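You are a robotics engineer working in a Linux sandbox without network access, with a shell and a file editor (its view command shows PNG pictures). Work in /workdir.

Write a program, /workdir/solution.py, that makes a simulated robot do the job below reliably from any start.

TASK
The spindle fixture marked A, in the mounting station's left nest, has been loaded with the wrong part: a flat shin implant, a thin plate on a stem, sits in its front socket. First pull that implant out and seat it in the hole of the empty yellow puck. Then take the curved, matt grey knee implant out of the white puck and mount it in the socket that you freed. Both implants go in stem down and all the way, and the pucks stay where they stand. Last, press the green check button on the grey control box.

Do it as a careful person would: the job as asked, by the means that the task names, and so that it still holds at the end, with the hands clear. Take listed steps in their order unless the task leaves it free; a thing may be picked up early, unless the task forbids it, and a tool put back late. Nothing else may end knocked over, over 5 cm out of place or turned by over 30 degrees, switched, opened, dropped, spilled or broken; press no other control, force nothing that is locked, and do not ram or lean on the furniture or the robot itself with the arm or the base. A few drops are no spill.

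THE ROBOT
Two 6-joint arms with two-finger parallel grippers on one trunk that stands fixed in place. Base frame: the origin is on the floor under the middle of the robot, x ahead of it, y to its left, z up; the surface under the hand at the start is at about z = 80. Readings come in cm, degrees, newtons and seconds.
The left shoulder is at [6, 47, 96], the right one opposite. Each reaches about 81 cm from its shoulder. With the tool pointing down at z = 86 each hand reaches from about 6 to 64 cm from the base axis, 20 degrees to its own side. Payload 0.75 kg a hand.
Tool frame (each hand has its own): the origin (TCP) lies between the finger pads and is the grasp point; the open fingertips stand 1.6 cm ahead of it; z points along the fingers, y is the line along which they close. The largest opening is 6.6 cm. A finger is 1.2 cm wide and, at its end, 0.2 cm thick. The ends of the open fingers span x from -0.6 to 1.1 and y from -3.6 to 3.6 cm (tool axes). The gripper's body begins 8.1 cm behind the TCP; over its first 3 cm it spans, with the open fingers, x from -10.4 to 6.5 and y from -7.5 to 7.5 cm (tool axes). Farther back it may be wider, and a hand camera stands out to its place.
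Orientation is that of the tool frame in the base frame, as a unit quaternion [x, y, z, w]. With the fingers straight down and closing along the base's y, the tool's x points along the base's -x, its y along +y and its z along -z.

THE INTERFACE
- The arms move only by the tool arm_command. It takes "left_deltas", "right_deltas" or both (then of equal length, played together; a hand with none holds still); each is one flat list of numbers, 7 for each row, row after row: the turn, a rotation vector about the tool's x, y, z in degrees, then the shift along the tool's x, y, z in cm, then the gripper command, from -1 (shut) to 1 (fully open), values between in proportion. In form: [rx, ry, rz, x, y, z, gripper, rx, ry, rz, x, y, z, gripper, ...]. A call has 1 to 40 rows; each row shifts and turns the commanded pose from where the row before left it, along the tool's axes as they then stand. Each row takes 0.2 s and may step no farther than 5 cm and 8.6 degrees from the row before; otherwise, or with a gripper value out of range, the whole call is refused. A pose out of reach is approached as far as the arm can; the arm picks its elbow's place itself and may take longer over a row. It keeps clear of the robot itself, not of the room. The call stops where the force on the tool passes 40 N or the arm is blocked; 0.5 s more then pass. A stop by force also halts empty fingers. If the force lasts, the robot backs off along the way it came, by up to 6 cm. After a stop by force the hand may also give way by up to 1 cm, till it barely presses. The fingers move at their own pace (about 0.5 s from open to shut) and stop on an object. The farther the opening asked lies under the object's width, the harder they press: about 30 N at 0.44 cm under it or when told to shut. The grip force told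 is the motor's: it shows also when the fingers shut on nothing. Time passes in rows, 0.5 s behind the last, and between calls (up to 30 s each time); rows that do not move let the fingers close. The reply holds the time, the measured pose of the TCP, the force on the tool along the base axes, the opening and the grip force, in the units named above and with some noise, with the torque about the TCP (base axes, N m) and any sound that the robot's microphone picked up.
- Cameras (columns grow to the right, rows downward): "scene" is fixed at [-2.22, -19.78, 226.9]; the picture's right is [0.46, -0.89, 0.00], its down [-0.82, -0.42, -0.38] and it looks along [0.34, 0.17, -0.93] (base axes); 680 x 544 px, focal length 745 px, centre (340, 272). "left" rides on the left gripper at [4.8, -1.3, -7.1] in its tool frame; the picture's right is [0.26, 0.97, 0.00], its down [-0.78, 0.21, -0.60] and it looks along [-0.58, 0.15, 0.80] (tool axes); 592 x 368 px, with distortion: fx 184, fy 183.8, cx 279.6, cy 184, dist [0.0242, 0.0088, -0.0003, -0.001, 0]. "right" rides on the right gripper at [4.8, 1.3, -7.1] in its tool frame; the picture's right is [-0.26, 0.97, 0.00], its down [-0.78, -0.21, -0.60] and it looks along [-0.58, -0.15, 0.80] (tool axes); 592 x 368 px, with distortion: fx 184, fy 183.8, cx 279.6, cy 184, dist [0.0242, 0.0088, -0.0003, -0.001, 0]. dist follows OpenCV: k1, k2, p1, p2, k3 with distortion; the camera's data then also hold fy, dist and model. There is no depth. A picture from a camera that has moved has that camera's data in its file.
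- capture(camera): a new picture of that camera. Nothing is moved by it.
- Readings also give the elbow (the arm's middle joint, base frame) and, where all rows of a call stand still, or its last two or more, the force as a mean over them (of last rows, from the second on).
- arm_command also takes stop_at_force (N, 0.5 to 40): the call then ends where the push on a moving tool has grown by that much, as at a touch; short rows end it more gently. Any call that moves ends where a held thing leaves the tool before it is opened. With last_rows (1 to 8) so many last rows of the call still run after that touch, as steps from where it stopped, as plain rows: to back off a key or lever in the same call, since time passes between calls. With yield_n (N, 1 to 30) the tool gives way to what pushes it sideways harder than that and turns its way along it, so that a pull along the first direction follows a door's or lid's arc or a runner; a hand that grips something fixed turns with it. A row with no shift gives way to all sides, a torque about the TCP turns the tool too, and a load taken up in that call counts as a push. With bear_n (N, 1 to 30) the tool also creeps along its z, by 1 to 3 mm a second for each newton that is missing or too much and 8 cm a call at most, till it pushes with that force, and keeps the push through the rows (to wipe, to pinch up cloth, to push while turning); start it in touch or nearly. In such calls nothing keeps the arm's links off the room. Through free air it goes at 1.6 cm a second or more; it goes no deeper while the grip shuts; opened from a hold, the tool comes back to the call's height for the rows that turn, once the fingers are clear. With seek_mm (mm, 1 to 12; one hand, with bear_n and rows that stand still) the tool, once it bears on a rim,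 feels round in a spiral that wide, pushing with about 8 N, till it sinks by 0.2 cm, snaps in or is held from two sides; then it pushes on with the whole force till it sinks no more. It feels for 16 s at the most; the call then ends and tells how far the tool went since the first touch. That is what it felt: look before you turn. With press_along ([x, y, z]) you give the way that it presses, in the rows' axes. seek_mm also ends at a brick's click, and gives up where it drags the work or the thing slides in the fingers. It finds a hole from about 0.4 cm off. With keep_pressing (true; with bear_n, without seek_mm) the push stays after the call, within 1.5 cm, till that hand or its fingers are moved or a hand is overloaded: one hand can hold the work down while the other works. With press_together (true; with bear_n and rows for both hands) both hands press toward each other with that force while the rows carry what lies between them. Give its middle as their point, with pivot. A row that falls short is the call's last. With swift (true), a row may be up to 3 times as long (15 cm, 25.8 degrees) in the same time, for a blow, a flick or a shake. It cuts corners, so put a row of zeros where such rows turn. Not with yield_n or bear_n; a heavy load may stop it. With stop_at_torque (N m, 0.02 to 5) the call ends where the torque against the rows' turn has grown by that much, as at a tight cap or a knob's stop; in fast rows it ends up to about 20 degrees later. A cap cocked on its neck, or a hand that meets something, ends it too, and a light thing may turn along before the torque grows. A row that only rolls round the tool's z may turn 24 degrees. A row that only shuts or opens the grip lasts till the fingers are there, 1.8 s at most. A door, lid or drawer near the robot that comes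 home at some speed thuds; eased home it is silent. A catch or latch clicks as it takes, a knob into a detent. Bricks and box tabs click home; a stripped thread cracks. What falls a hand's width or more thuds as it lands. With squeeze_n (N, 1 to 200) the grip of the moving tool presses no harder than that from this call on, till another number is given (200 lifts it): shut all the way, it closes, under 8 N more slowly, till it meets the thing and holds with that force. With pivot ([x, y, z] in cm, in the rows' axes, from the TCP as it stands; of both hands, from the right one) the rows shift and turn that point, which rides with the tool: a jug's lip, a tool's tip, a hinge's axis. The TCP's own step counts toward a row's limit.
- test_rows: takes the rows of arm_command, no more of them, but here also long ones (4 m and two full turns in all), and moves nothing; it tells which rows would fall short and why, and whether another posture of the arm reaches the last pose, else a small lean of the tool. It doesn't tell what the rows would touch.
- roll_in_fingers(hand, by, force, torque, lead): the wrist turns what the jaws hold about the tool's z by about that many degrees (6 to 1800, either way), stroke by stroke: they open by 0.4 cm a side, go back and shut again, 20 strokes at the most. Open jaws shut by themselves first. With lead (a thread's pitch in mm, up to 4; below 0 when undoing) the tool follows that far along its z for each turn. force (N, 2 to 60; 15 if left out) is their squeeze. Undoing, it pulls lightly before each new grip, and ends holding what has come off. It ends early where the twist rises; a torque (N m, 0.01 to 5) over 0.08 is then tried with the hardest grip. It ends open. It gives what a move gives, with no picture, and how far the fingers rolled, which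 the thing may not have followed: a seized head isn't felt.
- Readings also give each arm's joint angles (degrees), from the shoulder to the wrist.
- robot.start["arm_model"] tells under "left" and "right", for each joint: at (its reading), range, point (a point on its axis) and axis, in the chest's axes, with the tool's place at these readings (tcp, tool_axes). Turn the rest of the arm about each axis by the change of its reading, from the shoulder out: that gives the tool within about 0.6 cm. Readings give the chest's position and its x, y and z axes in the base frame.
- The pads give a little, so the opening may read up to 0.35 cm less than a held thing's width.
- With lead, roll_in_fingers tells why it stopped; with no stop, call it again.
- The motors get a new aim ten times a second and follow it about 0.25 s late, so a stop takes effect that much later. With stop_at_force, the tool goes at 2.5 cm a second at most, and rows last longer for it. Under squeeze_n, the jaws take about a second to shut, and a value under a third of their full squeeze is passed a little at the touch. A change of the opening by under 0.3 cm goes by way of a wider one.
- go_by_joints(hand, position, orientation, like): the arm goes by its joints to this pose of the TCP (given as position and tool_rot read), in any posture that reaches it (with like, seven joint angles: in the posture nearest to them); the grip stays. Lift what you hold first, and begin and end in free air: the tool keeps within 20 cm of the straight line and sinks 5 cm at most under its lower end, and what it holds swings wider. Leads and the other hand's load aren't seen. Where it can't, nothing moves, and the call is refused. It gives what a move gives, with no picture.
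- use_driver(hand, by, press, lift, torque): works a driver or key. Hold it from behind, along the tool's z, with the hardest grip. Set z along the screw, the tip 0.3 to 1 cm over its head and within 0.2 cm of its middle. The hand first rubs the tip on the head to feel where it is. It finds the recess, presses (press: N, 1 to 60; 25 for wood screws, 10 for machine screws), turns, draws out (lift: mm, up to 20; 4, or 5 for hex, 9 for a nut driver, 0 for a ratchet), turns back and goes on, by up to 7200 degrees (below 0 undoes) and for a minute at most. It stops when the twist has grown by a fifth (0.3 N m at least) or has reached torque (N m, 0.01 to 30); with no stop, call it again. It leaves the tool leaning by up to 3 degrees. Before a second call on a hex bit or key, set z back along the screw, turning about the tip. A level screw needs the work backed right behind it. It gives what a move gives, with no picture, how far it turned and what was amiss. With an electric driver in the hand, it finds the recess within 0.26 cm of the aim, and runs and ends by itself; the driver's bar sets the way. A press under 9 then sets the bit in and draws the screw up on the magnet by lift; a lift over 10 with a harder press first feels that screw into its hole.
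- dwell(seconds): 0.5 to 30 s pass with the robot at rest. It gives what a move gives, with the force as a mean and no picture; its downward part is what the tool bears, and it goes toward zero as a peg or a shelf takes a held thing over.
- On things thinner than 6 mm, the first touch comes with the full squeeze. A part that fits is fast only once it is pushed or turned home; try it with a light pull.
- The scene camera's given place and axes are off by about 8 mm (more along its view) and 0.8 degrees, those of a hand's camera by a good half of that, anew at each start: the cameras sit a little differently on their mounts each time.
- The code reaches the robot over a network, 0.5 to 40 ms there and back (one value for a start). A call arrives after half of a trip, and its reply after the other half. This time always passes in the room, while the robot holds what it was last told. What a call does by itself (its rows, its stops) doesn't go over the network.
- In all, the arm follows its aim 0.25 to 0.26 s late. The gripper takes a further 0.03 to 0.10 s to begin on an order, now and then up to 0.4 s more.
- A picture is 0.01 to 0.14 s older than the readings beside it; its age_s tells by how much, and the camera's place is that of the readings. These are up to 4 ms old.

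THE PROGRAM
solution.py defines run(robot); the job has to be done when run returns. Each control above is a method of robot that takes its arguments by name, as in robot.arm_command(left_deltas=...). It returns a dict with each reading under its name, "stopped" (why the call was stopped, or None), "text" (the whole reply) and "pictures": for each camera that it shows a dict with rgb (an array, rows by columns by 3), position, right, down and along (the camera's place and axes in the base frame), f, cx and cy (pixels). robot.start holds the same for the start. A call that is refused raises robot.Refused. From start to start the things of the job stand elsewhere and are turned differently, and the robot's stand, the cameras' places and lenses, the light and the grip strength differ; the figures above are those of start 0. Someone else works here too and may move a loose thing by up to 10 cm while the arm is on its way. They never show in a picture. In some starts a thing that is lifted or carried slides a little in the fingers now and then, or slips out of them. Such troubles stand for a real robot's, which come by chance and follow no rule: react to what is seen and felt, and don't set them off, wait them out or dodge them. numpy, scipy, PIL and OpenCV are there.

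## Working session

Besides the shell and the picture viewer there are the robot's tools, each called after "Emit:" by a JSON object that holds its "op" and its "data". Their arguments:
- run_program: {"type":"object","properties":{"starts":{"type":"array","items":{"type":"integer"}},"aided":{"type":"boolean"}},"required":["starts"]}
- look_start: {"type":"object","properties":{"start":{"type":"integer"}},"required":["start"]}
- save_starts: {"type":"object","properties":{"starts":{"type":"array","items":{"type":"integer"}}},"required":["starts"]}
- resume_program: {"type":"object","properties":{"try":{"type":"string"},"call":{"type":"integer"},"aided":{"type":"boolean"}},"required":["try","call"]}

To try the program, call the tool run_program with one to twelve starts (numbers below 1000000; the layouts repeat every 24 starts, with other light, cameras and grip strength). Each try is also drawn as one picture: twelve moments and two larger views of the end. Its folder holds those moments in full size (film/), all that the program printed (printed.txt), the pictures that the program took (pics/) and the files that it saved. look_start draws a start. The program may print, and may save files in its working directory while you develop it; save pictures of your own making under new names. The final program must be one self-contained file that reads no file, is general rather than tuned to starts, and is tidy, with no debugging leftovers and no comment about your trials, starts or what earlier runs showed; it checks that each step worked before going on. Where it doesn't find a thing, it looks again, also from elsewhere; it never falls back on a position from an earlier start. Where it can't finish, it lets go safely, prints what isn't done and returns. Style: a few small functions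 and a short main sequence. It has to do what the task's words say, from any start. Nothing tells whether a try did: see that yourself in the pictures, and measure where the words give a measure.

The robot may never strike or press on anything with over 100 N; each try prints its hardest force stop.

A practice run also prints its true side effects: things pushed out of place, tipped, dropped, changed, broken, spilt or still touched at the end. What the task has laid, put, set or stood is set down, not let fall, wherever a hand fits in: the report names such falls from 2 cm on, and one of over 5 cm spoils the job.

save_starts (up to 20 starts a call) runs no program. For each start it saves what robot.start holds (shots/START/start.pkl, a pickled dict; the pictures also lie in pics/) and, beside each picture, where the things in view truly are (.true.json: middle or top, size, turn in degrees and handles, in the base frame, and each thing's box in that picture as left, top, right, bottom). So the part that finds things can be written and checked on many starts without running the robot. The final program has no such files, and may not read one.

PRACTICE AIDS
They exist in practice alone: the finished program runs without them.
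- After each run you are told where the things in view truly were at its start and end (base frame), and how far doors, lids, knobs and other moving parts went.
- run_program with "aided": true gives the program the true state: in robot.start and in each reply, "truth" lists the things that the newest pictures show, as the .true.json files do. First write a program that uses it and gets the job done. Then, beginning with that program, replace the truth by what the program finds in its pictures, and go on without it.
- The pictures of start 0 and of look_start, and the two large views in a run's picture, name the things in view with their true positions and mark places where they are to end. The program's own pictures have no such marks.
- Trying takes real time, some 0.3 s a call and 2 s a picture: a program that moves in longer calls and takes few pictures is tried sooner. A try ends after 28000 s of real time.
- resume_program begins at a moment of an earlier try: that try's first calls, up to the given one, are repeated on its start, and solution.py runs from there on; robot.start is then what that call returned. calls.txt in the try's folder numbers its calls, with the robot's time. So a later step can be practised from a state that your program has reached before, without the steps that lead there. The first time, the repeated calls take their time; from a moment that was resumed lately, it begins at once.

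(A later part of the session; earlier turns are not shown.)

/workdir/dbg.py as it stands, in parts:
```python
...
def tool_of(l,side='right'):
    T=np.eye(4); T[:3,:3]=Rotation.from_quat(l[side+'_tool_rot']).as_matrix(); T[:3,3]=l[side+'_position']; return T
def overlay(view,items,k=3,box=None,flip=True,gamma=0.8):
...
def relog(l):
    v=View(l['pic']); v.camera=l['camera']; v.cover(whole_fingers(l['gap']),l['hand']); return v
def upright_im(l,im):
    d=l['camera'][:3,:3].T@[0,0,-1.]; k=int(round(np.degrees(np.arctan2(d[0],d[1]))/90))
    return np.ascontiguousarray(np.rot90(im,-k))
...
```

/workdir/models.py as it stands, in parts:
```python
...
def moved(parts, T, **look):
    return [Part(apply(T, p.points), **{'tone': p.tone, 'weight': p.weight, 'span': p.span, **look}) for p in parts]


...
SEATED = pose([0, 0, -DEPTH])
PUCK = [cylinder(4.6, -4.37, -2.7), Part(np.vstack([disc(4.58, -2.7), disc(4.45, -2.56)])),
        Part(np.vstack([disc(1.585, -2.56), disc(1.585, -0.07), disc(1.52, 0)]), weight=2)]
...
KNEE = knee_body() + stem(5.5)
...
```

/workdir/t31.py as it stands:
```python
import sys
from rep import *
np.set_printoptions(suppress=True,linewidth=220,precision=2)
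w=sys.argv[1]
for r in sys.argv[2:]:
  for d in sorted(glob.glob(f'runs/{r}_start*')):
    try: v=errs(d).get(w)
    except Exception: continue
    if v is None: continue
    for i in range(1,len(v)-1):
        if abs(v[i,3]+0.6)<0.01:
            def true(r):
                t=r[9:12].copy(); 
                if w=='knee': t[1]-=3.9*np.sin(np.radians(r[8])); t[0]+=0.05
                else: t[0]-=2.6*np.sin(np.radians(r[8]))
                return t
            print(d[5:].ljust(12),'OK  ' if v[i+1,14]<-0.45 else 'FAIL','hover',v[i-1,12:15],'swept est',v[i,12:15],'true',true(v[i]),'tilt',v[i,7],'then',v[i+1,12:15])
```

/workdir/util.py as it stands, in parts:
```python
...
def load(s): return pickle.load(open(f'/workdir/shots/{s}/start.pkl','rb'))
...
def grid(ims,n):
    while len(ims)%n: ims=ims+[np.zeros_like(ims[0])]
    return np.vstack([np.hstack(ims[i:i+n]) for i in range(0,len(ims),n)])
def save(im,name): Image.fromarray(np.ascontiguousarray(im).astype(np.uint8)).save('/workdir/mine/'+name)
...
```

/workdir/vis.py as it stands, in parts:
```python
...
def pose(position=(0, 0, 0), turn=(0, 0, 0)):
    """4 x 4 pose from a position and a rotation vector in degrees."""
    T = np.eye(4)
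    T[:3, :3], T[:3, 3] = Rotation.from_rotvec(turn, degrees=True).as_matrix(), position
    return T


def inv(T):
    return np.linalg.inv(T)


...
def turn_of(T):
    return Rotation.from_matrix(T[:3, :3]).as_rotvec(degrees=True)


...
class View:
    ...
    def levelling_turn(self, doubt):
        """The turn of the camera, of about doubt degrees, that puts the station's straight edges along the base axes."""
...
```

Emit:
{"op": "run_program", "data": {"starts": [43,44,45,47,48,49,50,51,52,53,54,55], "aided": true}}

```text
start 43: the program ran to its end; ended at 158 s after 103 calls; force stops 0; side effects: none; picture: runs/039_start43/film.png
truly, at the start (base frame, cm): flat shin implant middle [69.4, -19.0, 105.6], turned -90.0 degrees; yellow puck socket top [48.1, -34.8, 82.0], turned 145.0 degrees; matt knee implant middle [44.0, -11.0, 85.9], turned -90.0 degrees; check button middle [61.7, 35.0, 86.8], slid to -0.0 (shut 0.0, open 0.5); carrier puck middle [48.1, -34.8, 82.3], turned 145.0 degrees; emergency stop button middle [62.7, 52.8, 88.7], slid to 0.0 (shut 0.0, open 0.9); nest selector switch middle [62.0, 46.5, 87.1], turned to -40.0 degrees (shut -40.0, open 40.0); turn button middle [61.7, 40.5, 86.8], slid to -0.0 (shut 0.0, open 0.5)
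truly, at the end (base frame, cm): flat shin implant middle [48.3, -34.9, 84.6], turned -115.0 degrees; yellow puck socket top [48.4, -35.0, 82.0], turned 145.0 degrees; matt knee implant middle [69.4, -19.0, 106.9], turned -80.0 degrees; fixture A socket 1 top [69.5, -19.0, 103.0], turned -90.0 degrees; check button middle [61.7, 35.0, 86.8], slid to -0.0 (shut 0.0, open 0.5); carrier puck middle [48.4, -35.0, 82.3], turned 145.0 degrees; emergency stop button middle [62.7, 52.8, 88.7], slid to 0.0 (shut 0.0, open 0.9); nest selector switch middle [62.0, 46.5, 87.1], turned to -40.0 degrees (shut -40.0, open 40.0); turn button middle [61.7, 40.5, 86.8], slid to -0.0 (shut 0.0, open 0.5)
truly, parts that move: check button slides from 0 (shut) to 5 (open) mm: -0 at the start, -0 to 5 on the way, -0 at the end; emergency stop button slides from 0 (shut) to 9 (open) mm: 0 at the start, 0 to 0 on the way, 0 at the end; nest selector switch turns from -40 (shut) to 40 (open) degrees: -40 at the start, -40 to -40 on the way, -40 at the end; turn button slides from 0 (shut) to 5 (open) mm: -0 at the start, -0 to -0 on the way, -0 at the end; left turning nest turns from 0 (shut) to 360 (open) degrees: -0 at the start, -0 to -0 on the way, -0 at the end; right turning nest turns from 0 (shut) to 360 (open) degrees: 0 at the start, 0 to 0 on the way, 0 at the end; hold-down plate slides from 0 (shut) to 80 (open) mm: -0 at the start, -0 to -0 on the way, -0 at the end; middle table drawer slides from 0 (shut) to 380 (open) mm: 0 at the start, 0 to 0 on the way, 0 at the end

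start 44: the program ran to its end; ended at 160 s after 103 calls; force stops 0; side effects: none; picture: runs/039_start44/film.png
truly, at the start (base frame, cm): flat shin implant middle [69.4, -19.0, 105.6], turned -90.0 degrees; yellow puck socket top [44.0, -23.4, 82.0], turned 166.0 degrees; matt knee implant middle [44.0, -11.0, 85.9], turned -90.0 degrees; check button middle [61.7, 35.0, 86.8], slid to -0.0 (shut 0.0, open 0.5); emergency stop button middle [62.7, 52.8, 88.7], slid to 0.0 (shut 0.0, open 0.9); nest selector switch middle [62.0, 46.5, 87.1], turned to -40.0 degrees (shut -40.0, open 40.0); turn button middle [61.7, 40.5, 86.8], slid to -0.0 (shut 0.0, open 0.5); carrier puck middle [44.0, -23.4, 82.3], turned 166.0 degrees
truly, at the end (base frame, cm): flat shin implant middle [44.1, -23.2, 84.6], turned -99.0 degrees; yellow puck socket top [44.3, -23.4, 82.0], turned 166.0 degrees; matt knee implant middle [69.4, -19.0, 106.9], turned -81.0 degrees; check button middle [61.7, 35.0, 86.8], slid to -0.0 (shut 0.0, open 0.5); emergency stop button middle [62.7, 52.8, 88.7], slid to 0.0 (shut 0.0, open 0.9); nest selector switch middle [62.0, 46.5, 87.1], turned to -40.0 degrees (shut -40.0, open 40.0); turn button middle [61.7, 40.5, 86.8], slid to -0.0 (shut 0.0, open 0.5)
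truly, parts that move: check button slides from 0 (shut) to 5 (open) mm: -0 at the start, -0 to 5 on the way, -0 at the end; emergency stop button slides from 0 (shut) to 9 (open) mm: 0 at the start, 0 to 0 on the way, 0 at the end; nest selector switch turns from -40 (shut) to 40 (open) degrees: -40 at the start, -40 to -40 on the way, -40 at the end; turn button slides from 0 (shut) to 5 (open) mm: -0 at the start, -0 to -0 on the way, -0 at the end; left turning nest turns from 0 (shut) to 360 (open) degrees: -0 at the start, -0 to -0 on the way, -0 at the end; right turning nest turns from 0 (shut) to 360 (open) degrees: 0 at the start, 0 to 0 on the way, 0 at the end; middle table drawer slides from 0 (shut) to 380 (open) mm: 0 at the start, 0 to 0 on the way, 0 at the end; hold-down plate slides from 0 (shut) to 80 (open) mm: -0 at the start, -0 to -0 on the way, -0 at the end

start 45: the program ran to its end; ended at 159 s after 103 calls; force stops 0; side effects: none; picture: runs/039_start45/film.png
truly, at the start (base frame, cm): flat shin implant middle [69.4, -24.0, 105.6], turned -90.0 degrees; yellow puck socket top [42.9, -28.9, 82.0], turned -139.0 degrees; matt knee implant middle [44.0, -16.0, 85.9], turned -90.0 degrees; check button middle [61.7, 30.0, 86.8], slid to -0.0 (shut 0.0, open 0.5); carrier puck middle [42.9, -28.9, 82.3], turned -139.0 degrees; emergency stop button middle [62.7, 47.8, 88.7], slid to 0.0 (shut 0.0, open 0.9); nest selector switch middle [62.0, 41.5, 87.1], turned to -40.0 degrees (shut -40.0, open 40.0); turn button middle [61.7, 35.5, 86.8], slid to -0.0 (shut 0.0, open 0.5)
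truly, at the end (base frame, cm): flat shin implant middle [43.1, -28.8, 84.6], turned -95.0 degrees; matt knee implant middle [69.3, -24.1, 106.9], turned -78.0 degrees; check button middle [61.7, 30.0, 86.8], slid to -0.0 (shut 0.0, open 0.5); emergency stop button middle [62.7, 47.8, 88.7], slid to 0.0 (shut 0.0, open 0.9); nest selector switch middle [62.0, 41.5, 87.1], turned to -40.0 degrees (shut -40.0, open 40.0); carrier puck middle [43.3, -28.9, 82.3], turned -139.0 degrees
truly, parts that move: check button slides from 0 (shut) to 5 (open) mm: -0 at the start, -0 to 5 on the way, -0 at the end; emergency stop button slides from 0 (shut) to 9 (open) mm: 0 at the start, 0 to 0 on the way, 0 at the end; nest selector switch turns from -40 (shut) to 40 (open) degrees: -40 at the start, -40 to -40 on the way, -40 at the end; turn button slides from 0 (shut) to 5 (open) mm: -0 at the start, -0 to -0 on the way, -0 at the end; left turning nest turns from 0 (shut) to 360 (open) degrees: -0 at the start, -0 to -0 on the way, -0 at the end; right turning nest turns from 0 (shut) to 360 (open) degrees: 0 at the start, 0 to 0 on the way, 0 at the end; middle table drawer slides from 0 (shut) to 380 (open) mm: 0 at the start, 0 to 0 on the way, 0 at the end; hold-down plate slides from 0 (shut) to 80 (open) mm: -0 at the start, -0 to -0 on the way, -0 at the end

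start 47: the program ran to its end; ended at 161 s after 103 calls; force stops 0; side effects: none; picture: runs/039_start47/film.png
truly, at the start (base frame, cm): flat shin implant middle [69.4, -19.0, 105.6], turned -90.0 degrees; yellow puck socket top [38.8, -36.6, 82.0], turned 136.0 degrees; matt knee implant middle [44.0, -11.0, 85.9], turned -90.0 degrees; fixture A socket 1 top [69.5, -19.0, 103.0], turned -90.0 degrees; check button middle [61.7, 35.0, 86.8], slid to -0.0 (shut 0.0, open 0.5); carrier puck middle [38.8, -36.6, 82.3], turned 136.0 degrees; emergency stop button middle [62.7, 52.8, 88.7], slid to 0.0 (shut 0.0, open 0.9); nest selector switch middle [62.0, 46.5, 87.1], turned to -40.0 degrees (shut -40.0, open 40.0); turn button middle [61.7, 40.5, 86.8], slid to -0.0 (shut 0.0, open 0.5)
truly, at the end (base frame, cm): flat shin implant middle [38.5, -36.7, 84.6], turned -112.0 degrees; matt knee implant middle [69.4, -19.0, 106.9], turned -80.0 degrees; check button middle [61.7, 35.0, 86.8], slid to -0.0 (shut 0.0, open 0.5); carrier puck middle [38.7, -36.9, 82.3], turned 136.0 degrees; emergency stop button middle [62.7, 52.8, 88.7], slid to 0.0 (shut 0.0, open 0.9); nest selector switch middle [62.0, 46.5, 87.1], turned to -40.0 degrees (shut -40.0, open 40.0); turn button middle [61.7, 40.5, 86.8], slid to -0.0 (shut 0.0, open 0.5)
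truly, parts that move: check button slides from 0 (shut) to 5 (open) mm: -0 at the start, -0 to 5 on the way, -0 at the end; emergency stop button slides from 0 (shut) to 9 (open) mm: 0 at the start, 0 to 0 on the way, 0 at the end; nest selector switch turns from -40 (shut) to 40 (open) degrees: -40 at the start, -40 to -40 on the way, -40 at the end; turn button slides from 0 (shut) to 5 (open) mm: -0 at the start, -0 to -0 on the way, -0 at the end; left turning nest turns from 0 (shut) to 360 (open) degrees: -0 at the start, -0 to -0 on the way, -0 at the end; right turning nest turns from 0 (shut) to 360 (open) degrees: 0 at the start, 0 to 0 on the way, 0 at the end; hold-down plate slides from 0 (shut) to 80 (open) mm: -0 at the start, -0 to -0 on the way, -0 at the end; middle table drawer slides from 0 (shut) to 380 (open) mm: 0 at the start, 0 to 0 on the way, 0 at the end

start 48: the program ran to its end; ended at 179 s after 112 calls; force stops 0; side effects: none; picture: runs/039_start48/film.png
truly, at the start (base frame, cm): flat shin implant middle [69.4, -19.0, 105.6], turned -90.0 degrees; yellow puck socket top [42.9, -35.6, 82.0], turned 23.0 degrees; matt knee implant middle [44.0, -11.0, 85.9], turned -90.0 degrees; check button middle [61.7, 35.0, 86.8], slid to -0.0 (shut 0.0, open 0.5); carrier puck middle [42.9, -35.6, 82.3], turned 23.0 degrees; emergency stop button middle [62.7, 52.8, 88.7], slid to 0.0 (shut 0.0, open 0.9); nest selector switch middle [62.0, 46.5, 87.1], turned to -40.0 degrees (shut -40.0, open 40.0); turn button middle [61.7, 40.5, 86.8], slid to -0.0 (shut 0.0, open 0.5)
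truly, at the end (base frame, cm): flat shin implant middle [42.9, -35.7, 84.6], turned -117.0 degrees; yellow puck socket top [43.0, -35.8, 82.0], turned 23.0 degrees; matt knee implant middle [69.4, -19.0, 106.9], turned -81.0 degrees; check button middle [61.7, 35.0, 86.8], slid to -0.0 (shut 0.0, open 0.5); carrier puck middle [43.0, -35.8, 82.3], turned 23.0 degrees; emergency stop button middle [62.7, 52.8, 88.7], slid to 0.0 (shut 0.0, open 0.9); nest selector switch middle [62.0, 46.5, 87.1], turned to -40.0 degrees (shut -40.0, open 40.0); turn button middle [61.7, 40.5, 86.8], slid to -0.0 (shut 0.0, open 0.5)
truly, parts that move: check button slides from 0 (shut) to 5 (open) mm: -0 at the start, -0 to 5 on the way, -0 at the end; emergency stop button slides from 0 (shut) to 9 (open) mm: 0 at the start, 0 to 0 on the way, 0 at the end; nest selector switch turns from -40 (shut) to 40 (open) degrees: -40 at the start, -40 to -40 on the way, -40 at the end; turn button slides from 0 (shut) to 5 (open) mm: -0 at the start, -0 to -0 on the way, -0 at the end; left turning nest turns from 0 (shut) to 360 (open) degrees: -0 at the start, -0.1 to -0 on the way, -0.1 at the end; right turning nest turns from 0 (shut) to 360 (open) degrees: 0 at the start, 0 to 0 on the way, 0 at the end; hold-down plate slides from 0 (shut) to 80 (open) mm: -0 at the start, -0 to -0 on the way, -0 at the end; middle table drawer slides from 0 (shut) to 380 (open) mm: 0 at the start, 0 to 0 on the way, 0 at the end

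start 49: the program ran to its end; ended at 162 s after 105 calls; force stops 0; side effects: none; picture: runs/039_start49/film.png
truly, at the start (base frame, cm): flat shin implant middle [69.4, -19.0, 105.6], turned -90.0 degrees; yellow puck socket top [40.5, -28.4, 82.0], turned -93.0 degrees; matt knee implant middle [44.0, -11.0, 85.9], turned -90.0 degrees; check button middle [61.7, 35.0, 86.8], slid to -0.0 (shut 0.0, open 0.5); carrier puck middle [40.5, -28.4, 82.3], turned -93.0 degrees; emergency stop button middle [62.7, 52.8, 88.7], slid to 0.0 (shut 0.0, open 0.9); nest selector switch middle [62.0, 46.5, 87.1], turned to -40.0 degrees (shut -40.0, open 40.0); turn button middle [61.7, 40.5, 86.8], slid to -0.0 (shut 0.0, open 0.5)
truly, at the end (base frame, cm): flat shin implant middle [40.6, -28.7, 84.6], turned -120.0 degrees; matt knee implant middle [69.4, -19.0, 106.9], turned -80.0 degrees; check button middle [61.7, 35.0, 86.8], slid to -0.0 (shut 0.0, open 0.5); emergency stop button middle [62.7, 52.8, 88.7], slid to 0.0 (shut 0.0, open 0.9); nest selector switch middle [62.0, 46.5, 87.1], turned to -40.0 degrees (shut -40.0, open 40.0); turn button middle [61.7, 40.5, 86.8], slid to -0.0 (shut 0.0, open 0.5)
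truly, parts that move: check button slides from 0 (shut) to 5 (open) mm: -0 at the start, -0 to 5 on the way, -0 at the end; emergency stop button slides from 0 (shut) to 9 (open) mm: 0 at the start, 0 to 0 on the way, 0 at the end; nest selector switch turns from -40 (shut) to 40 (open) degrees: -40 at the start, -40 to -40 on the way, -40 at the end; turn button slides from 0 (shut) to 5 (open) mm: -0 at the start, -0 to -0 on the way, -0 at the end; left turning nest turns from 0 (shut) to 360 (open) degrees: -0 at the start, -0 to -0 on the way, -0 at the end; right turning nest turns from 0 (shut) to 360 (open) degrees: 0 at the start, 0 to 0 on the way, 0 at the end; middle table drawer slides from 0 (shut) to 380 (open) mm: 0 at the start, 0 to 0 on the way, 0 at the end; hold-down plate slides from 0 (shut) to 80 (open) mm: -0 at the start, -0 to -0 on the way, -0 at the end

start 50: the program ran to its end; ended at 175 s after 113 calls; force stops 0; side effects: none; picture: runs/039_start50/film.png
truly, at the start (base frame, cm): flat shin implant middle [69.4, -19.0, 105.6], turned -90.0 degrees; yellow puck socket top [40.8, -34.3, 82.0], turned -157.0 degrees; matt knee implant middle [44.0, -11.0, 85.9], turned -90.0 degrees; fixture A socket 1 top [69.5, -19.0, 103.0], turned -90.0 degrees; check button middle [61.7, 35.0, 86.8], slid to -0.0 (shut 0.0, open 0.5); carrier puck middle [40.8, -34.3, 82.3], turned -157.0 degrees; emergency stop button middle [62.7, 52.8, 88.7], slid to 0.0 (shut 0.0, open 0.9); nest selector switch middle [62.0, 46.5, 87.1], turned to -40.0 degrees (shut -40.0, open 40.0); turn button middle [61.7, 40.5, 86.8], slid to -0.0 (shut 0.0, open 0.5)
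truly, at the end (base frame, cm): flat shin implant middle [40.7, -34.2, 84.6], turned -111.0 degrees; matt knee implant middle [69.4, -19.0, 106.9], turned -81.0 degrees; check button middle [61.7, 35.0, 86.8], slid to -0.0 (shut 0.0, open 0.5); carrier puck middle [40.8, -34.4, 82.3], turned -157.0 degrees; emergency stop button middle [62.7, 52.8, 88.7], slid to 0.0 (shut 0.0, open 0.9); nest selector switch middle [62.0, 46.5, 87.1], turned to -40.0 degrees (shut -40.0, open 40.0); turn button middle [61.7, 40.5, 86.8], slid to -0.0 (shut 0.0, open 0.5)
truly, parts that move: check button slides from 0 (shut) to 5 (open) mm: -0 at the start, -0 to 5 on the way, -0 at the end; emergency stop button slides from 0 (shut) to 9 (open) mm: 0 at the start, 0 to 0 on the way, 0 at the end; nest selector switch turns from -40 (shut) to 40 (open) degrees: -40 at the start, -40 to -40 on the way, -40 at the end; turn button slides from 0 (shut) to 5 (open) mm: -0 at the start, -0 to -0 on the way, -0 at the end; left turning nest turns from 0 (shut) to 360 (open) degrees: -0 at the start, -0 to -0 on the way, -0 at the end; right turning nest turns from 0 (shut) to 360 (open) degrees: 0 at the start, 0 to 0 on the way, 0 at the end; hold-down plate slides from 0 (shut) to 80 (open) mm: -0 at the start, -0 to -0 on the way, -0 at the end; middle table drawer slides from 0 (shut) to 380 (open) mm: 0 at the start, 0 to 0 on the way, 0 at the end

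start 51: the program ran to its end; ended at 163 s after 103 calls; force stops 0; side effects: none; picture: runs/039_start51/film.png
truly, at the start (base frame, cm): flat shin implant middle [69.4, -19.0, 105.6], turned -90.0 degrees; yellow puck socket top [39.2, -26.3, 82.0], turned 52.0 degrees; matt knee implant middle [44.0, -11.0, 85.9], turned -90.0 degrees; check button middle [61.7, 35.0, 86.8], slid to -0.0 (shut 0.0, open 0.5); carrier puck middle [39.2, -26.3, 82.3], turned 52.0 degrees; emergency stop button middle [62.7, 52.8, 88.7], slid to 0.0 (shut 0.0, open 0.9); nest selector switch middle [62.0, 46.5, 87.1], turned to -40.0 degrees (shut -40.0, open 40.0); turn button middle [61.7, 40.5, 86.8], slid to -0.0 (shut 0.0, open 0.5)
truly, at the end (base frame, cm): flat shin implant middle [39.2, -26.3, 84.6], turned -122.0 degrees; matt knee implant middle [69.4, -19.0, 106.9], turned -81.0 degrees; check button middle [61.7, 35.0, 86.8], slid to -0.0 (shut 0.0, open 0.5); emergency stop button middle [62.7, 52.8, 88.7], slid to 0.0 (shut 0.0, open 0.9); nest selector switch middle [62.0, 46.5, 87.1], turned to -40.0 degrees (shut -40.0, open 40.0); turn button middle [61.7, 40.5, 86.8], slid to -0.0 (shut 0.0, open 0.5)
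truly, parts that move: check button slides from 0 (shut) to 5 (open) mm: -0 at the start, -0 to 5 on the way, -0 at the end; emergency stop button slides from 0 (shut) to 9 (open) mm: 0 at the start, 0 to 0 on the way, 0 at the end; nest selector switch turns from -40 (shut) to 40 (open) degrees: -40 at the start, -40 to -40 on the way, -40 at the end; turn button slides from 0 (shut) to 5 (open) mm: -0 at the start, -0 to -0 on the way, -0 at the end; left turning nest turns from 0 (shut) to 360 (open) degrees: -0 at the start, -0 to -0 on the way, -0 at the end; right turning nest turns from 0 (shut) to 360 (open) degrees: 0 at the start, 0 to 0 on the way, 0 at the end; middle table drawer slides from 0 (shut) to 380 (open) mm: 0 at the start, 0 to 0 on the way, 0 at the end; hold-down plate slides from 0 (shut) to 80 (open) mm: -0 at the start, -0 to -0 on the way, -0 at the end

start 52: the program ran to its end; ended at 170 s after 122 calls; force stops 0; side effects: none; picture: runs/039_start52/film.png
truly, at the start (base frame, cm): flat shin implant middle [69.4, -19.0, 105.6], turned -90.0 degrees; yellow puck socket top [34.4, -26.9, 82.0], turned 111.0 degrees; matt knee implant middle [44.0, -11.0, 85.9], turned -90.0 degrees; check button middle [61.7, 35.0, 86.8], slid to -0.0 (shut 0.0, open 0.5); carrier puck middle [34.4, -26.9, 82.3], turned 111.0 degrees; emergency stop button middle [62.7, 52.8, 88.7], slid to 0.0 (shut 0.0, open 0.9); nest selector switch middle [62.0, 46.5, 87.1], turned to -40.0 degrees (shut -40.0, open 40.0); turn button middle [61.7, 40.5, 86.8], slid to -0.0 (shut 0.0, open 0.5)
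truly, at the end (base frame, cm): flat shin implant middle [34.6, -26.7, 84.6], turned -113.0 degrees; matt knee implant middle [69.4, -19.0, 106.9], turned -85.0 degrees; check button middle [61.7, 35.0, 86.8], slid to -0.0 (shut 0.0, open 0.5); carrier puck middle [34.7, -26.8, 82.3], turned 111.0 degrees; catch tray middle [60.5, -52.0, 80.7], turned -90.0 degrees; emergency stop button middle [62.7, 52.8, 88.7], slid to 0.0 (shut 0.0, open 0.9); nest selector switch middle [62.0, 46.5, 87.1], turned to -40.0 degrees (shut -40.0, open 40.0); turn button middle [61.7, 40.5, 86.8], slid to -0.0 (shut 0.0, open 0.5)
truly, parts that move: check button slides from 0 (shut) to 5 (open) mm: -0 at the start, -0 to 5 on the way, -0 at the end; emergency stop button slides from 0 (shut) to 9 (open) mm: 0 at the start, 0 to 0 on the way, 0 at the end; nest selector switch turns from -40 (shut) to 40 (open) degrees: -40 at the start, -40 to -40 on the way, -40 at the end; turn button slides from 0 (shut) to 5 (open) mm: -0 at the start, -0 to -0 on the way, -0 at the end; left turning nest turns from 0 (shut) to 360 (open) degrees: -0 at the start, -0.1 to -0 on the way, -0.1 at the end; right turning nest turns from 0 (shut) to 360 (open) degrees: 0 at the start, 0 to 0 on the way, 0 at the end; middle table drawer slides from 0 (shut) to 380 (open) mm: 0 at the start, 0 to 0 on the way, 0 at the end; hold-down plate slides from 0 (shut) to 80 (open) mm: -0 at the start, -0 to -0 on the way, -0 at the end

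start 53: the program ran to its end; ended at 158 s after 103 calls; force stops 0; side effects: none; picture: runs/039_start53/film.png
truly, at the start (base frame, cm): flat shin implant middle [69.4, -19.0, 105.6], turned -90.0 degrees; yellow puck socket top [40.0, -29.8, 82.0], turned -79.0 degrees; matt knee implant middle [44.0, -11.0, 85.9], turned -90.0 degrees; check button middle [61.7, 35.0, 86.8], slid to -0.0 (shut 0.0, open 0.5); carrier puck middle [40.0, -29.8, 82.3], turned -79.0 degrees; emergency stop button middle [62.7, 52.8, 88.7], slid to 0.0 (shut 0.0, open 0.9); nest selector switch middle [62.0, 46.5, 87.1], turned to -40.0 degrees (shut -40.0, open 40.0); turn button middle [61.7, 40.5, 86.8], slid to -0.0 (shut 0.0, open 0.5)
truly, at the end (base frame, cm): flat shin implant middle [40.2, -30.2, 84.6], turned -122.0 degrees; matt knee implant middle [69.4, -19.1, 106.9], turned -81.0 degrees; fixture A socket 1 top [69.5, -19.0, 103.0], turned -90.0 degrees; check button middle [61.7, 35.0, 86.8], slid to -0.0 (shut 0.0, open 0.5); emergency stop button middle [62.7, 52.8, 88.7], slid to 0.0 (shut 0.0, open 0.9); nest selector switch middle [62.0, 46.5, 87.1], turned to -40.0 degrees (shut -40.0, open 40.0); carrier puck middle [40.3, -30.2, 82.3], turned -79.0 degrees; turn button middle [61.7, 40.5, 86.8], slid to -0.0 (shut 0.0, open 0.5)
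truly, parts that move: check button slides from 0 (shut) to 5 (open) mm: -0 at the start, -0 to 5 on the way, -0 at the end; emergency stop button slides from 0 (shut) to 9 (open) mm: 0 at the start, 0 to 0 on the way, 0 at the end; nest selector switch turns from -40 (shut) to 40 (open) degrees: -40 at the start, -40 to -40 on the way, -40 at the end; turn button slides from 0 (shut) to 5 (open) mm: -0 at the start, -0 to -0 on the way, -0 at the end; left turning nest turns from 0 (shut) to 360 (open) degrees: -0 at the start, -0 to -0 on the way, -0 at the end; right turning nest turns from 0 (shut) to 360 (open) degrees: 0 at the start, 0 to 0 on the way, 0 at the end; middle table drawer slides from 0 (shut) to 380 (open) mm: 0 at the start, 0 to 0 on the way, 0 at the end; hold-down plate slides from 0 (shut) to 80 (open) mm: -0 at the start, -0 to -0 on the way, -0 at the end

start 54: the program ran to its end; ended at 161 s after 105 calls; force stops 0; side effects: none; picture: runs/039_start54/film.png
truly, at the start (base frame, cm): flat shin implant middle [69.4, -19.0, 105.6], turned -90.0 degrees; yellow puck socket top [46.7, -26.2, 82.0], turned -59.0 degrees; matt knee implant middle [44.0, -11.0, 85.9], turned -90.0 degrees; check button middle [61.7, 35.0, 86.8], slid to -0.0 (shut 0.0, open 0.5); emergency stop button middle [62.7, 52.8, 88.7], slid to 0.0 (shut 0.0, open 0.9); nest selector switch middle [62.0, 46.5, 87.1], turned to -40.0 degrees (shut -40.0, open 40.0); turn button middle [61.7, 40.5, 86.8], slid to -0.0 (shut 0.0, open 0.5); carrier puck middle [46.7, -26.2, 82.3], turned -59.0 degrees
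truly, at the end (base frame, cm): flat shin implant middle [46.9, -26.4, 84.6], turned -94.0 degrees; matt knee implant middle [69.4, -19.0, 106.9], turned -80.0 degrees; fixture A socket 1 top [69.5, -19.0, 103.0], turned -90.0 degrees; check button middle [61.7, 35.0, 86.8], slid to -0.0 (shut 0.0, open 0.5); emergency stop button middle [62.7, 52.8, 88.7], slid to 0.0 (shut 0.0, open 0.9); nest selector switch middle [62.0, 46.5, 87.1], turned to -40.0 degrees (shut -40.0, open 40.0); turn button middle [61.7, 40.5, 86.8], slid to -0.0 (shut 0.0, open 0.5)
truly, parts that move: check button slides from 0 (shut) to 5 (open) mm: -0 at the start, -0 to 5 on the way, -0 at the end; emergency stop button slides from 0 (shut) to 9 (open) mm: 0 at the start, 0 to 0 on the way, 0 at the end; nest selector switch turns from -40 (shut) to 40 (open) degrees: -40 at the start, -40 to -40 on the way, -40 at the end; turn button slides from 0 (shut) to 5 (open) mm: -0 at the start, -0 to -0 on the way, -0 at the end; left turning nest turns from 0 (shut) to 360 (open) degrees: -0 at the start, -0 to -0 on the way, -0 at the end; right turning nest turns from 0 (shut) to 360 (open) degrees: 0 at the start, 0 to 0 on the way, 0 at the end; middle table drawer slides from 0 (shut) to 380 (open) mm: 0 at the start, 0 to 0 on the way, 0 at the end; hold-down plate slides from 0 (shut) to 80 (open) mm: -0 at the start, -0 to -0 on the way, -0 at the end

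start 55: the program ran to its end; ended at 193 s after 124 calls; force stops 0; side effects: none; picture: runs/039_start55/film.png
truly, at the start (base frame, cm): flat shin implant middle [69.4, -19.0, 105.6], turned -90.0 degrees; yellow puck socket top [34.9, -28.9, 82.0], turned 142.0 degrees; matt knee implant middle [44.0, -11.0, 85.9], turned -90.0 degrees; fixture A socket 1 top [69.5, -19.0, 103.0], turned -90.0 degrees; check button middle [61.7, 35.0, 86.8], slid to -0.0 (shut 0.0, open 0.5); carrier puck middle [34.9, -28.9, 82.3], turned 142.0 degrees; emergency stop button middle [62.7, 52.8, 88.7], slid to 0.0 (shut 0.0, open 0.9); nest selector switch middle [62.0, 46.5, 87.1], turned to -40.0 degrees (shut -40.0, open 40.0); turn button middle [61.7, 40.5, 86.8], slid to -0.0 (shut 0.0, open 0.5)
truly, at the end (base frame, cm): flat shin implant middle [35.1, -28.9, 84.6], turned -116.0 degrees; matt knee implant middle [69.4, -19.0, 106.9], turned -80.0 degrees; check button middle [61.7, 35.0, 86.8], slid to -0.0 (shut 0.0, open 0.5); carrier puck middle [35.2, -29.0, 82.3], turned 142.0 degrees; emergency stop button middle [62.7, 52.8, 88.7], slid to 0.0 (shut 0.0, open 0.9); nest selector switch middle [62.0, 46.5, 87.1], turned to -40.0 degrees (shut -40.0, open 40.0); turn button middle [61.7, 40.5, 86.8], slid to -0.0 (shut 0.0, open 0.5)
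truly, parts that move: check button slides from 0 (shut) to 5 (open) mm: -0 at the start, -0 to 5 on the way, -0 at the end; emergency stop button slides from 0 (shut) to 9 (open) mm: 0 at the start, 0 to 0 on the way, 0 at the end; nest selector switch turns from -40 (shut) to 40 (open) degrees: -40 at the start, -40 to -40 on the way, -40 at the end; turn button slides from 0 (shut) to 5 (open) mm: -0 at the start, -0 to -0 on the way, -0 at the end; left turning nest turns from 0 (shut) to 360 (open) degrees: -0 at the start, -0 to -0 on the way, -0 at the end; right turning nest turns from 0 (shut) to 360 (open) degrees: 0 at the start, 0 to 0 on the way, 0 at the end; middle table drawer slides from 0 (shut) to 380 (open) mm: 0 at the start, 0 to 0 on the way, 0 at the end; hold-down plate slides from 0 (shut) to 80 (open) mm: -0 at the start, -0 to -0 on the way, -0 at the end
```

```bash
cd /workdir && python rep.py 039 | cut -c1-330
```

```text
039_start43 pecks [1, 1] t 157.7 []
      shin 1 bias [ 0.11  0.09 -0.11] sd [0. 0. 0.] tilt 11.0
      knee 1 bias [0.05 0.04 0.09] sd [0. 0. 0.] tilt 12.0
039_start44 pecks [1, 1] t 159.8 []
      shin 1 bias [ 0.12  0.02 -0.04] sd [0. 0. 0.] tilt 11.0
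      knee 1 bias [-0.    0.07  0.14] sd [0. 0. 0.] tilt 12.0
039_start45 pecks [1, 1] t 159.1 []
      shin 1 bias [ 0.16  0.03 -0.1 ] sd [0. 0. 0.] tilt 11.0
      knee 1 bias [ 0.29 -0.04 -0.  ] sd [0. 0. 0.] tilt 13.0
039_start47 pecks [1, 1] t 161.4 []
      shin 1 bias [ 0.23  0.24 -0.06] sd [0. 0. 0.] tilt 11.0
      knee 1 bias [ 0.02 -0.01  0.09] sd [0. 0. 0.] tilt 12.0
039_start48 pecks [1, 1] t 179.4 ['LOST the white puck is not to be seen']
      shin 1 bias [ 0.19  0.11 -0.01] sd [0. 0. 0.] tilt 11.0
      knee 1 bias [0.04 0.01 0.1 ] sd [0. 0. 0.] tilt 12.0
039_start49 pecks [1, 1] t 161.8 []
      shin 1 bias [0.07 0.06 0.  ] sd [0. 0. 0.] tilt 11.0
      knee 2 bias [0.   0.01 0.08] sd [0.01 0.01 0.03] tilt 12.0
039_start50 pecks [1, 1] t 175.1 ['LOST the yellow puck is not to be seen']
      shin 1 bias [0.22 0.12 0.01] sd [0. 0. 0.] tilt 12.0
      knee 1 bias [0.03 0.02 0.02] sd [0. 0. 0.] tilt 11.0
039_start51 pecks [1, 1] t 163.4 []
      shin 1 bias [0.06 0.03 0.01] sd [0. 0. 0.] tilt 11.0
      knee 1 bias [0.06 0.05 0.09] sd [0. 0. 0.] tilt 11.0
039_start52 pecks [1, 1] t 169.5 ['   !! 59 arm_command ["right hand out of reach, approached as far as the arm can: row 3 (row 3: the ']
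      shin 1 bias [ 0.06  0.18 -0.07] sd [0. 0. 0.] tilt 11.0
      knee 2 bias [ 0.04 -0.    0.09] sd [0.04 0.07 0.06] tilt 12.0
039_start53 pecks [1, 1] t 158.4 []
      shin 1 bias [ 0.07  0.09 -0.  ] sd [0. 0. 0.] tilt 11.0
      knee 1 bias [0.08 0.04 0.09] sd [0. 0. 0.] tilt 12.0
039_start54 pecks [1, 1] t 160.9 []
      shin 1 bias [ 0.05 -0.02  0.03] sd [0. 0. 0.] tilt 12.0
      knee 1 bias [ 0.11 -0.07  0.13] sd [0. 0. 0.] tilt 12.0
039_start55 pecks [1, 2] t 193.1 ['   !! 44 arm_command ["right hand out of reach, approached as far as the arm can: row 3 (row 3: the ']
      shin 1 bias [ 0.12  0.02 -0.04] sd [0. 0. 0.] tilt 11.0
      knee 4 bias [ 0.04 -0.01  0.09] sd [0.02 0.06 0.02] tilt 12.0
```

```bash
cd /workdir && for s in 48 50; do echo == $s; grep -E "^spot" runs/039_start$s/dev.txt | head -4| cut -c1-150; grep -B7 -A5 "LOST" runs/039_start$s/dev.txt | cut -c1-170 | sed 's/  */ /g'; done; echo; grep -h "^spot" runs/039_*/dev.txt | awk '{print $2, $NF}' | sort | awk '{a[$1]=a[$1]" "$2} END{for(k in a) print k, a[k]}'
```

```text
== 48
spot fixture [ 69.57 -19.2  105.1 ] 0.74
spot yellow puck [ 43.18 -35.78  84.07] 0.86
spot white puck [ 44.21 -11.28  84.51] 0.94
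spot control box [61.78 34.29 87.13] 0.88
put [-0. -0. -1.8] tip [ 0.08 0.16 -1.63] [-0.2 -0.5 -0.1] # 42 t 61.8 [ 41.3 -32.4 87.5] F [-6 -8 10] gap 0.54 q [ 53 37 131 -106 89 75]
SEEN shin implant [ 0.02 0.07 0.99 -0.64 -0.65 6.19] 0.74
 fit 20 shin implant [ 42.2 -34.93 82.68] [ -0.5 -0.8 -23.8] 0.74
 fit 21 yellow puck [ 42.09 -34.95 84.43] [-0.2 -0.4 0.2] 0.83
SEEN shin implant [-0.03 0.02 -0. -0.67 0.97 -1.19] 0.7
 fit 21 shin implant [ 41.96 -34.87 81.63] [ -0.9 0.8 -31.2] 0.7
 fit 22 white puck [47.05 -9.88 85.79] [ 0.9 -0.6 5.2] 0.36
LOST the white puck is not to be seen
spot white puck [ 44. -11.09 84.11] 0.94
 fit 26 white puck [42.8 -9.96 84.57] [ 0.2 -0.3 0.5] 0.74
 fit 27 white puck [ 42.93 -10.21 84.49] [-0.1 -0.2 -0.5] 0.8
approach 6 # 60 t 100.8 [ 35.4 -11.1 89.8] [ 0.1 -0.98 0.54 -2.31 -1.46 -1.48] F [2 2 5] gap 6.59 q [ 74 28 113 -93 66 133]
 fit 28 white puck [ 42.91 -10.21 84.44] [-0.2 -0.1 -0.4] 0.82
== 50
spot fixture [ 69.08 -18.73 106.31] 0.72
spot yellow puck [ 40.36 -34.12  85.14] 0.86
spot white puck [ 43.63 -10.78  84.82] 0.86
spot control box [61.57 35.63 87.34] 0.94
 fit 9 fixture [ 68.52 -19.54 105.85] [ 0.1 -0.3 -0. ] 0.74
approach 0 # 17 t 27.9 [ 66.7 -18. 108. ] [-0.01 -0.14 -0.07 -0.07 0.4 -0.29] F [-19 -13 -2] gap 2.58 q [ 36 34 75 -110 37 26]
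lift # 20 t 32.5 [ 66.9 -17.9 108.6] [ 0.15 0.07 -0.87 -0.61 0.88 -0.27] F [ -2 -1 -10] gap 0.52 q [ 36 34 73 -106 36 21]
lift # 22 t 34.4 [ 66.9 -17.8 110.8] [ 0.13 0.16 -0.69 -0.41 0.66 0.11] F [ -1 1 -10] gap 0.52 q [ 36 32 71 -102 35 16]
lift # 24 t 36.1 [ 66.7 -17.9 112.6] [-0.01 0.02 -0.4 -0.12 0.84 -0.12] F [ 2 3 -10] gap 0.52 q [ 36 31 69 -99 35 12]
yaw -30 1
 fit 13 yellow puck [ 43.28 -31.82 87.88] [ 0.1 -1. -0.4] 0.13
LOST the yellow puck is not to be seen
spot yellow puck [ 40.22 -34.33 84.98] 0.88
yaw -30 1
 fit 17 yellow puck [ 39.63 -34.48 84.91] [-0.7 -0.2 -2.2] 0.84
 fit 18 yellow puck [ 39.88 -34.53 84.8 ] [0.1 0.2 1.3] 0.91
 fit 19 yellow puck [ 39.83 -34.49 84.92] [-0.5 -0.3 -1.7] 0.86

fixture  0.72 0.72 0.72 0.73 0.73 0.74 0.74 0.75 0.75 0.77 0.78 0.8
yellow  0.79 0.84 0.86 0.86 0.86 0.86 0.87 0.88 0.89 0.9 0.9 0.91 0.92
white  0.81 0.86 0.86 0.88 0.89 0.91 0.92 0.92 0.94 0.94 0.94 0.95 0.95
control  0.79 0.88 0.89 0.9 0.9 0.9 0.92 0.92 0.92 0.93 0.94 0.94
```

```bash
cd /workdir && cat > t32.py <<'E'
from dbg import *
ims=[]
for run,i,parts,P in (('039_start48',22,PUCK+moved(KNEE,SEATED),[44.21,-11.28,84.51]),('039_start50',13,PUCK,[40.36,-34.12,85.14])):
    L=pickle.load(open(f'runs/{run}/log.pkl','rb')); l=L[i]
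    for j in (i-1,i,i+1,i+4,i+5):
        m=L[j]
        if 'hand' in m: print(run,j,'bend turn',turn_of(m['hand']@inv(tool_of(m['last']))).round(1),'pos',m['hand'][:3,3])
    v=relog(l); print('relevel',v.levelling_turn(4).round(1), v.levelling_turn(8).round(1))
    ims.append(upright_im(l,overlay(v,[(parts,pose(P))],1.5,None,flip=False)))
H,W=(max(i.shape[k] for i in ims) for k in (0,1))
save(grid([np.pad(i,((0,H-i.shape[0]),(0,W-i.shape[1]),(0,0))) for i in ims],2),'a.png')
E
python t32.py
```

```text
039_start48 21 bend turn [ 3.9  1.4 -6.4] pos [ 37.29 -28.58  88.82]
039_start48 22 bend turn [ 4.   2.9 -5. ] pos [ 38.23 -12.34  97.41]
039_start48 23 bend turn [ 4.   3.3 -4.5] pos [ 38.09 -12.22 101.67]
039_start48 26 bend turn [ 3.8  3.6 -5.1] pos [ 37.95 -11.6   97.17]
039_start48 27 bend turn [ 3.7  2.1 -5.4] pos [ 35.4  -11.09  89.79]
relevel [-0.  0. -0.] [-0. -0. -0.]
039_start50 12 bend turn [ 0.7 -2.6 -2. ] pos [ 66.74 -17.93 112.62]
039_start50 13 bend turn [ 0.2 -5.7  1.4] pos [ 38.6  -29.56  96.46]
039_start50 14 bend turn [ 0.2 -5.7  0.6] pos [ 38.32 -29.74 102.15]
039_start50 17 bend turn [ 0.7 -5.6  1.3] pos [ 37.86 -30.98  94.85]
039_start50 18 bend turn [-0.1 -6.1  1.6] pos [ 39.45 -31.12  94.09]
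relevel [-0.  -0.1  0. ] [-0.  -0.1  0. ]
```

View /workdir/mine/a.png

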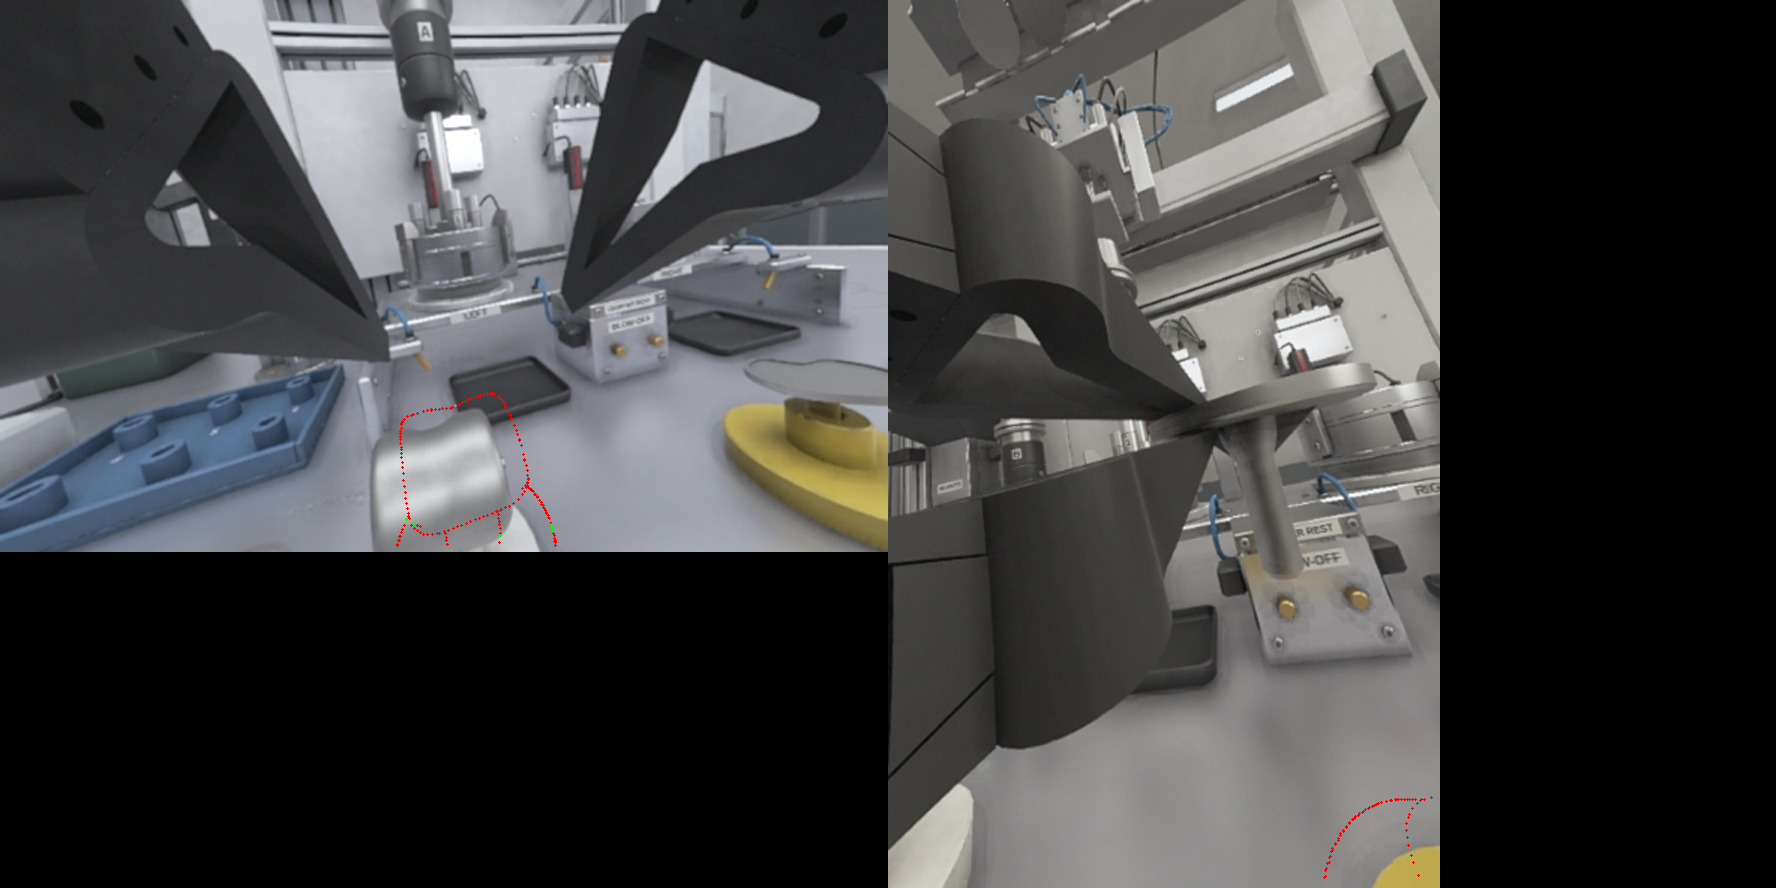

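```bash
cd /workdir && grep -h "^yaw\|out of reach" runs/039_start5[25]/dev.txt | cut -c1-200; python t31.py knee 039 | grep -B0 -A1 FAIL; grep -h -m1 "white puck \[" runs/039_*/dev.txt >/dev/null; for d in runs/039_*; do grep "fit .* white puck" $d/dev.txt | head -1 | awk '{printf "%s ", $NF}'; done; echo;  for d in runs/039_*; do grep "fit .* yellow puck" $d/dev.txt | head -1 | awk '{printf "%s ", $NF}'; done; echo; for d in runs/039_*; do grep "fit .* fixture" $d/dev.txt | awk '{print $NF}' | sort -n | head -1 | tr '\n' ' '; done; echo; for d in runs/039_*; do grep "fit .* control" $d/dev.txt | awk '{print $NF}' | sort -n | head -1 | tr '\n' ' '; done; echo;  for d in runs/039_*; do grep "fit .* puck" $d/dev.txt | awk '{print $NF}' | sort -n | head -2 | tr '\n' '/'; echo -n " "; done
```

```text
yaw -30 0
   !! 59 arm_command ["right hand out of reach, approached as far as the arm can: row 3 (row 3: the arm would meet the robot's body; short by 1.1 cm and 0.0 degrees)"]
yaw -30 1
   !! 44 arm_command ["right hand out of reach, approached as far as the arm can: row 3 (row 3: the arm would meet the robot's body; short by 0.4 cm and 0.0 degrees)"]
039_start55  FAIL hover [ 0.03 -0.3   0.18] swept est [0.   0.75 0.23] true [-0.08  0.72  0.  ] tilt 12.0 then [-0.18  0.33  0.13]
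039_start55  OK   hover [ 0.14 -0.25  0.09] swept est [ 0.13  0.04 -0.07] true [ 0.11  0.09 -0.3 ] tilt 12.0 then [ 0.04 -0.05 -1.39]
0.76 0.86 0.77 0.83 0.36 0.85 0.79 0.73 0.82 0.78 0.84 0.85 
0.82 0.83 0.85 0.89 0.78 0.88 0.13 0.83 0.85 0.83 0.92 0.84 
0.69 0.72 0.75 0.71 0.69 0.72 0.72 0.71 0.69 0.7 0.74 0.71 
0.75 0.75 0.73 0.76 0.75 0.75 0.74 0.76 0.75 0.71 0.73 0.73 
0.71/0.75/ 0.75/0.8/ 0.77/0.78/ 0.76/0.77/ 0.36/0.74/ 0.73/0.78/ 0.13/0.74/ 0.73/0.74/ 0.68/0.69/ 0.78/0.78/ 0.79/0.8/ 0.77/0.8/ 
```

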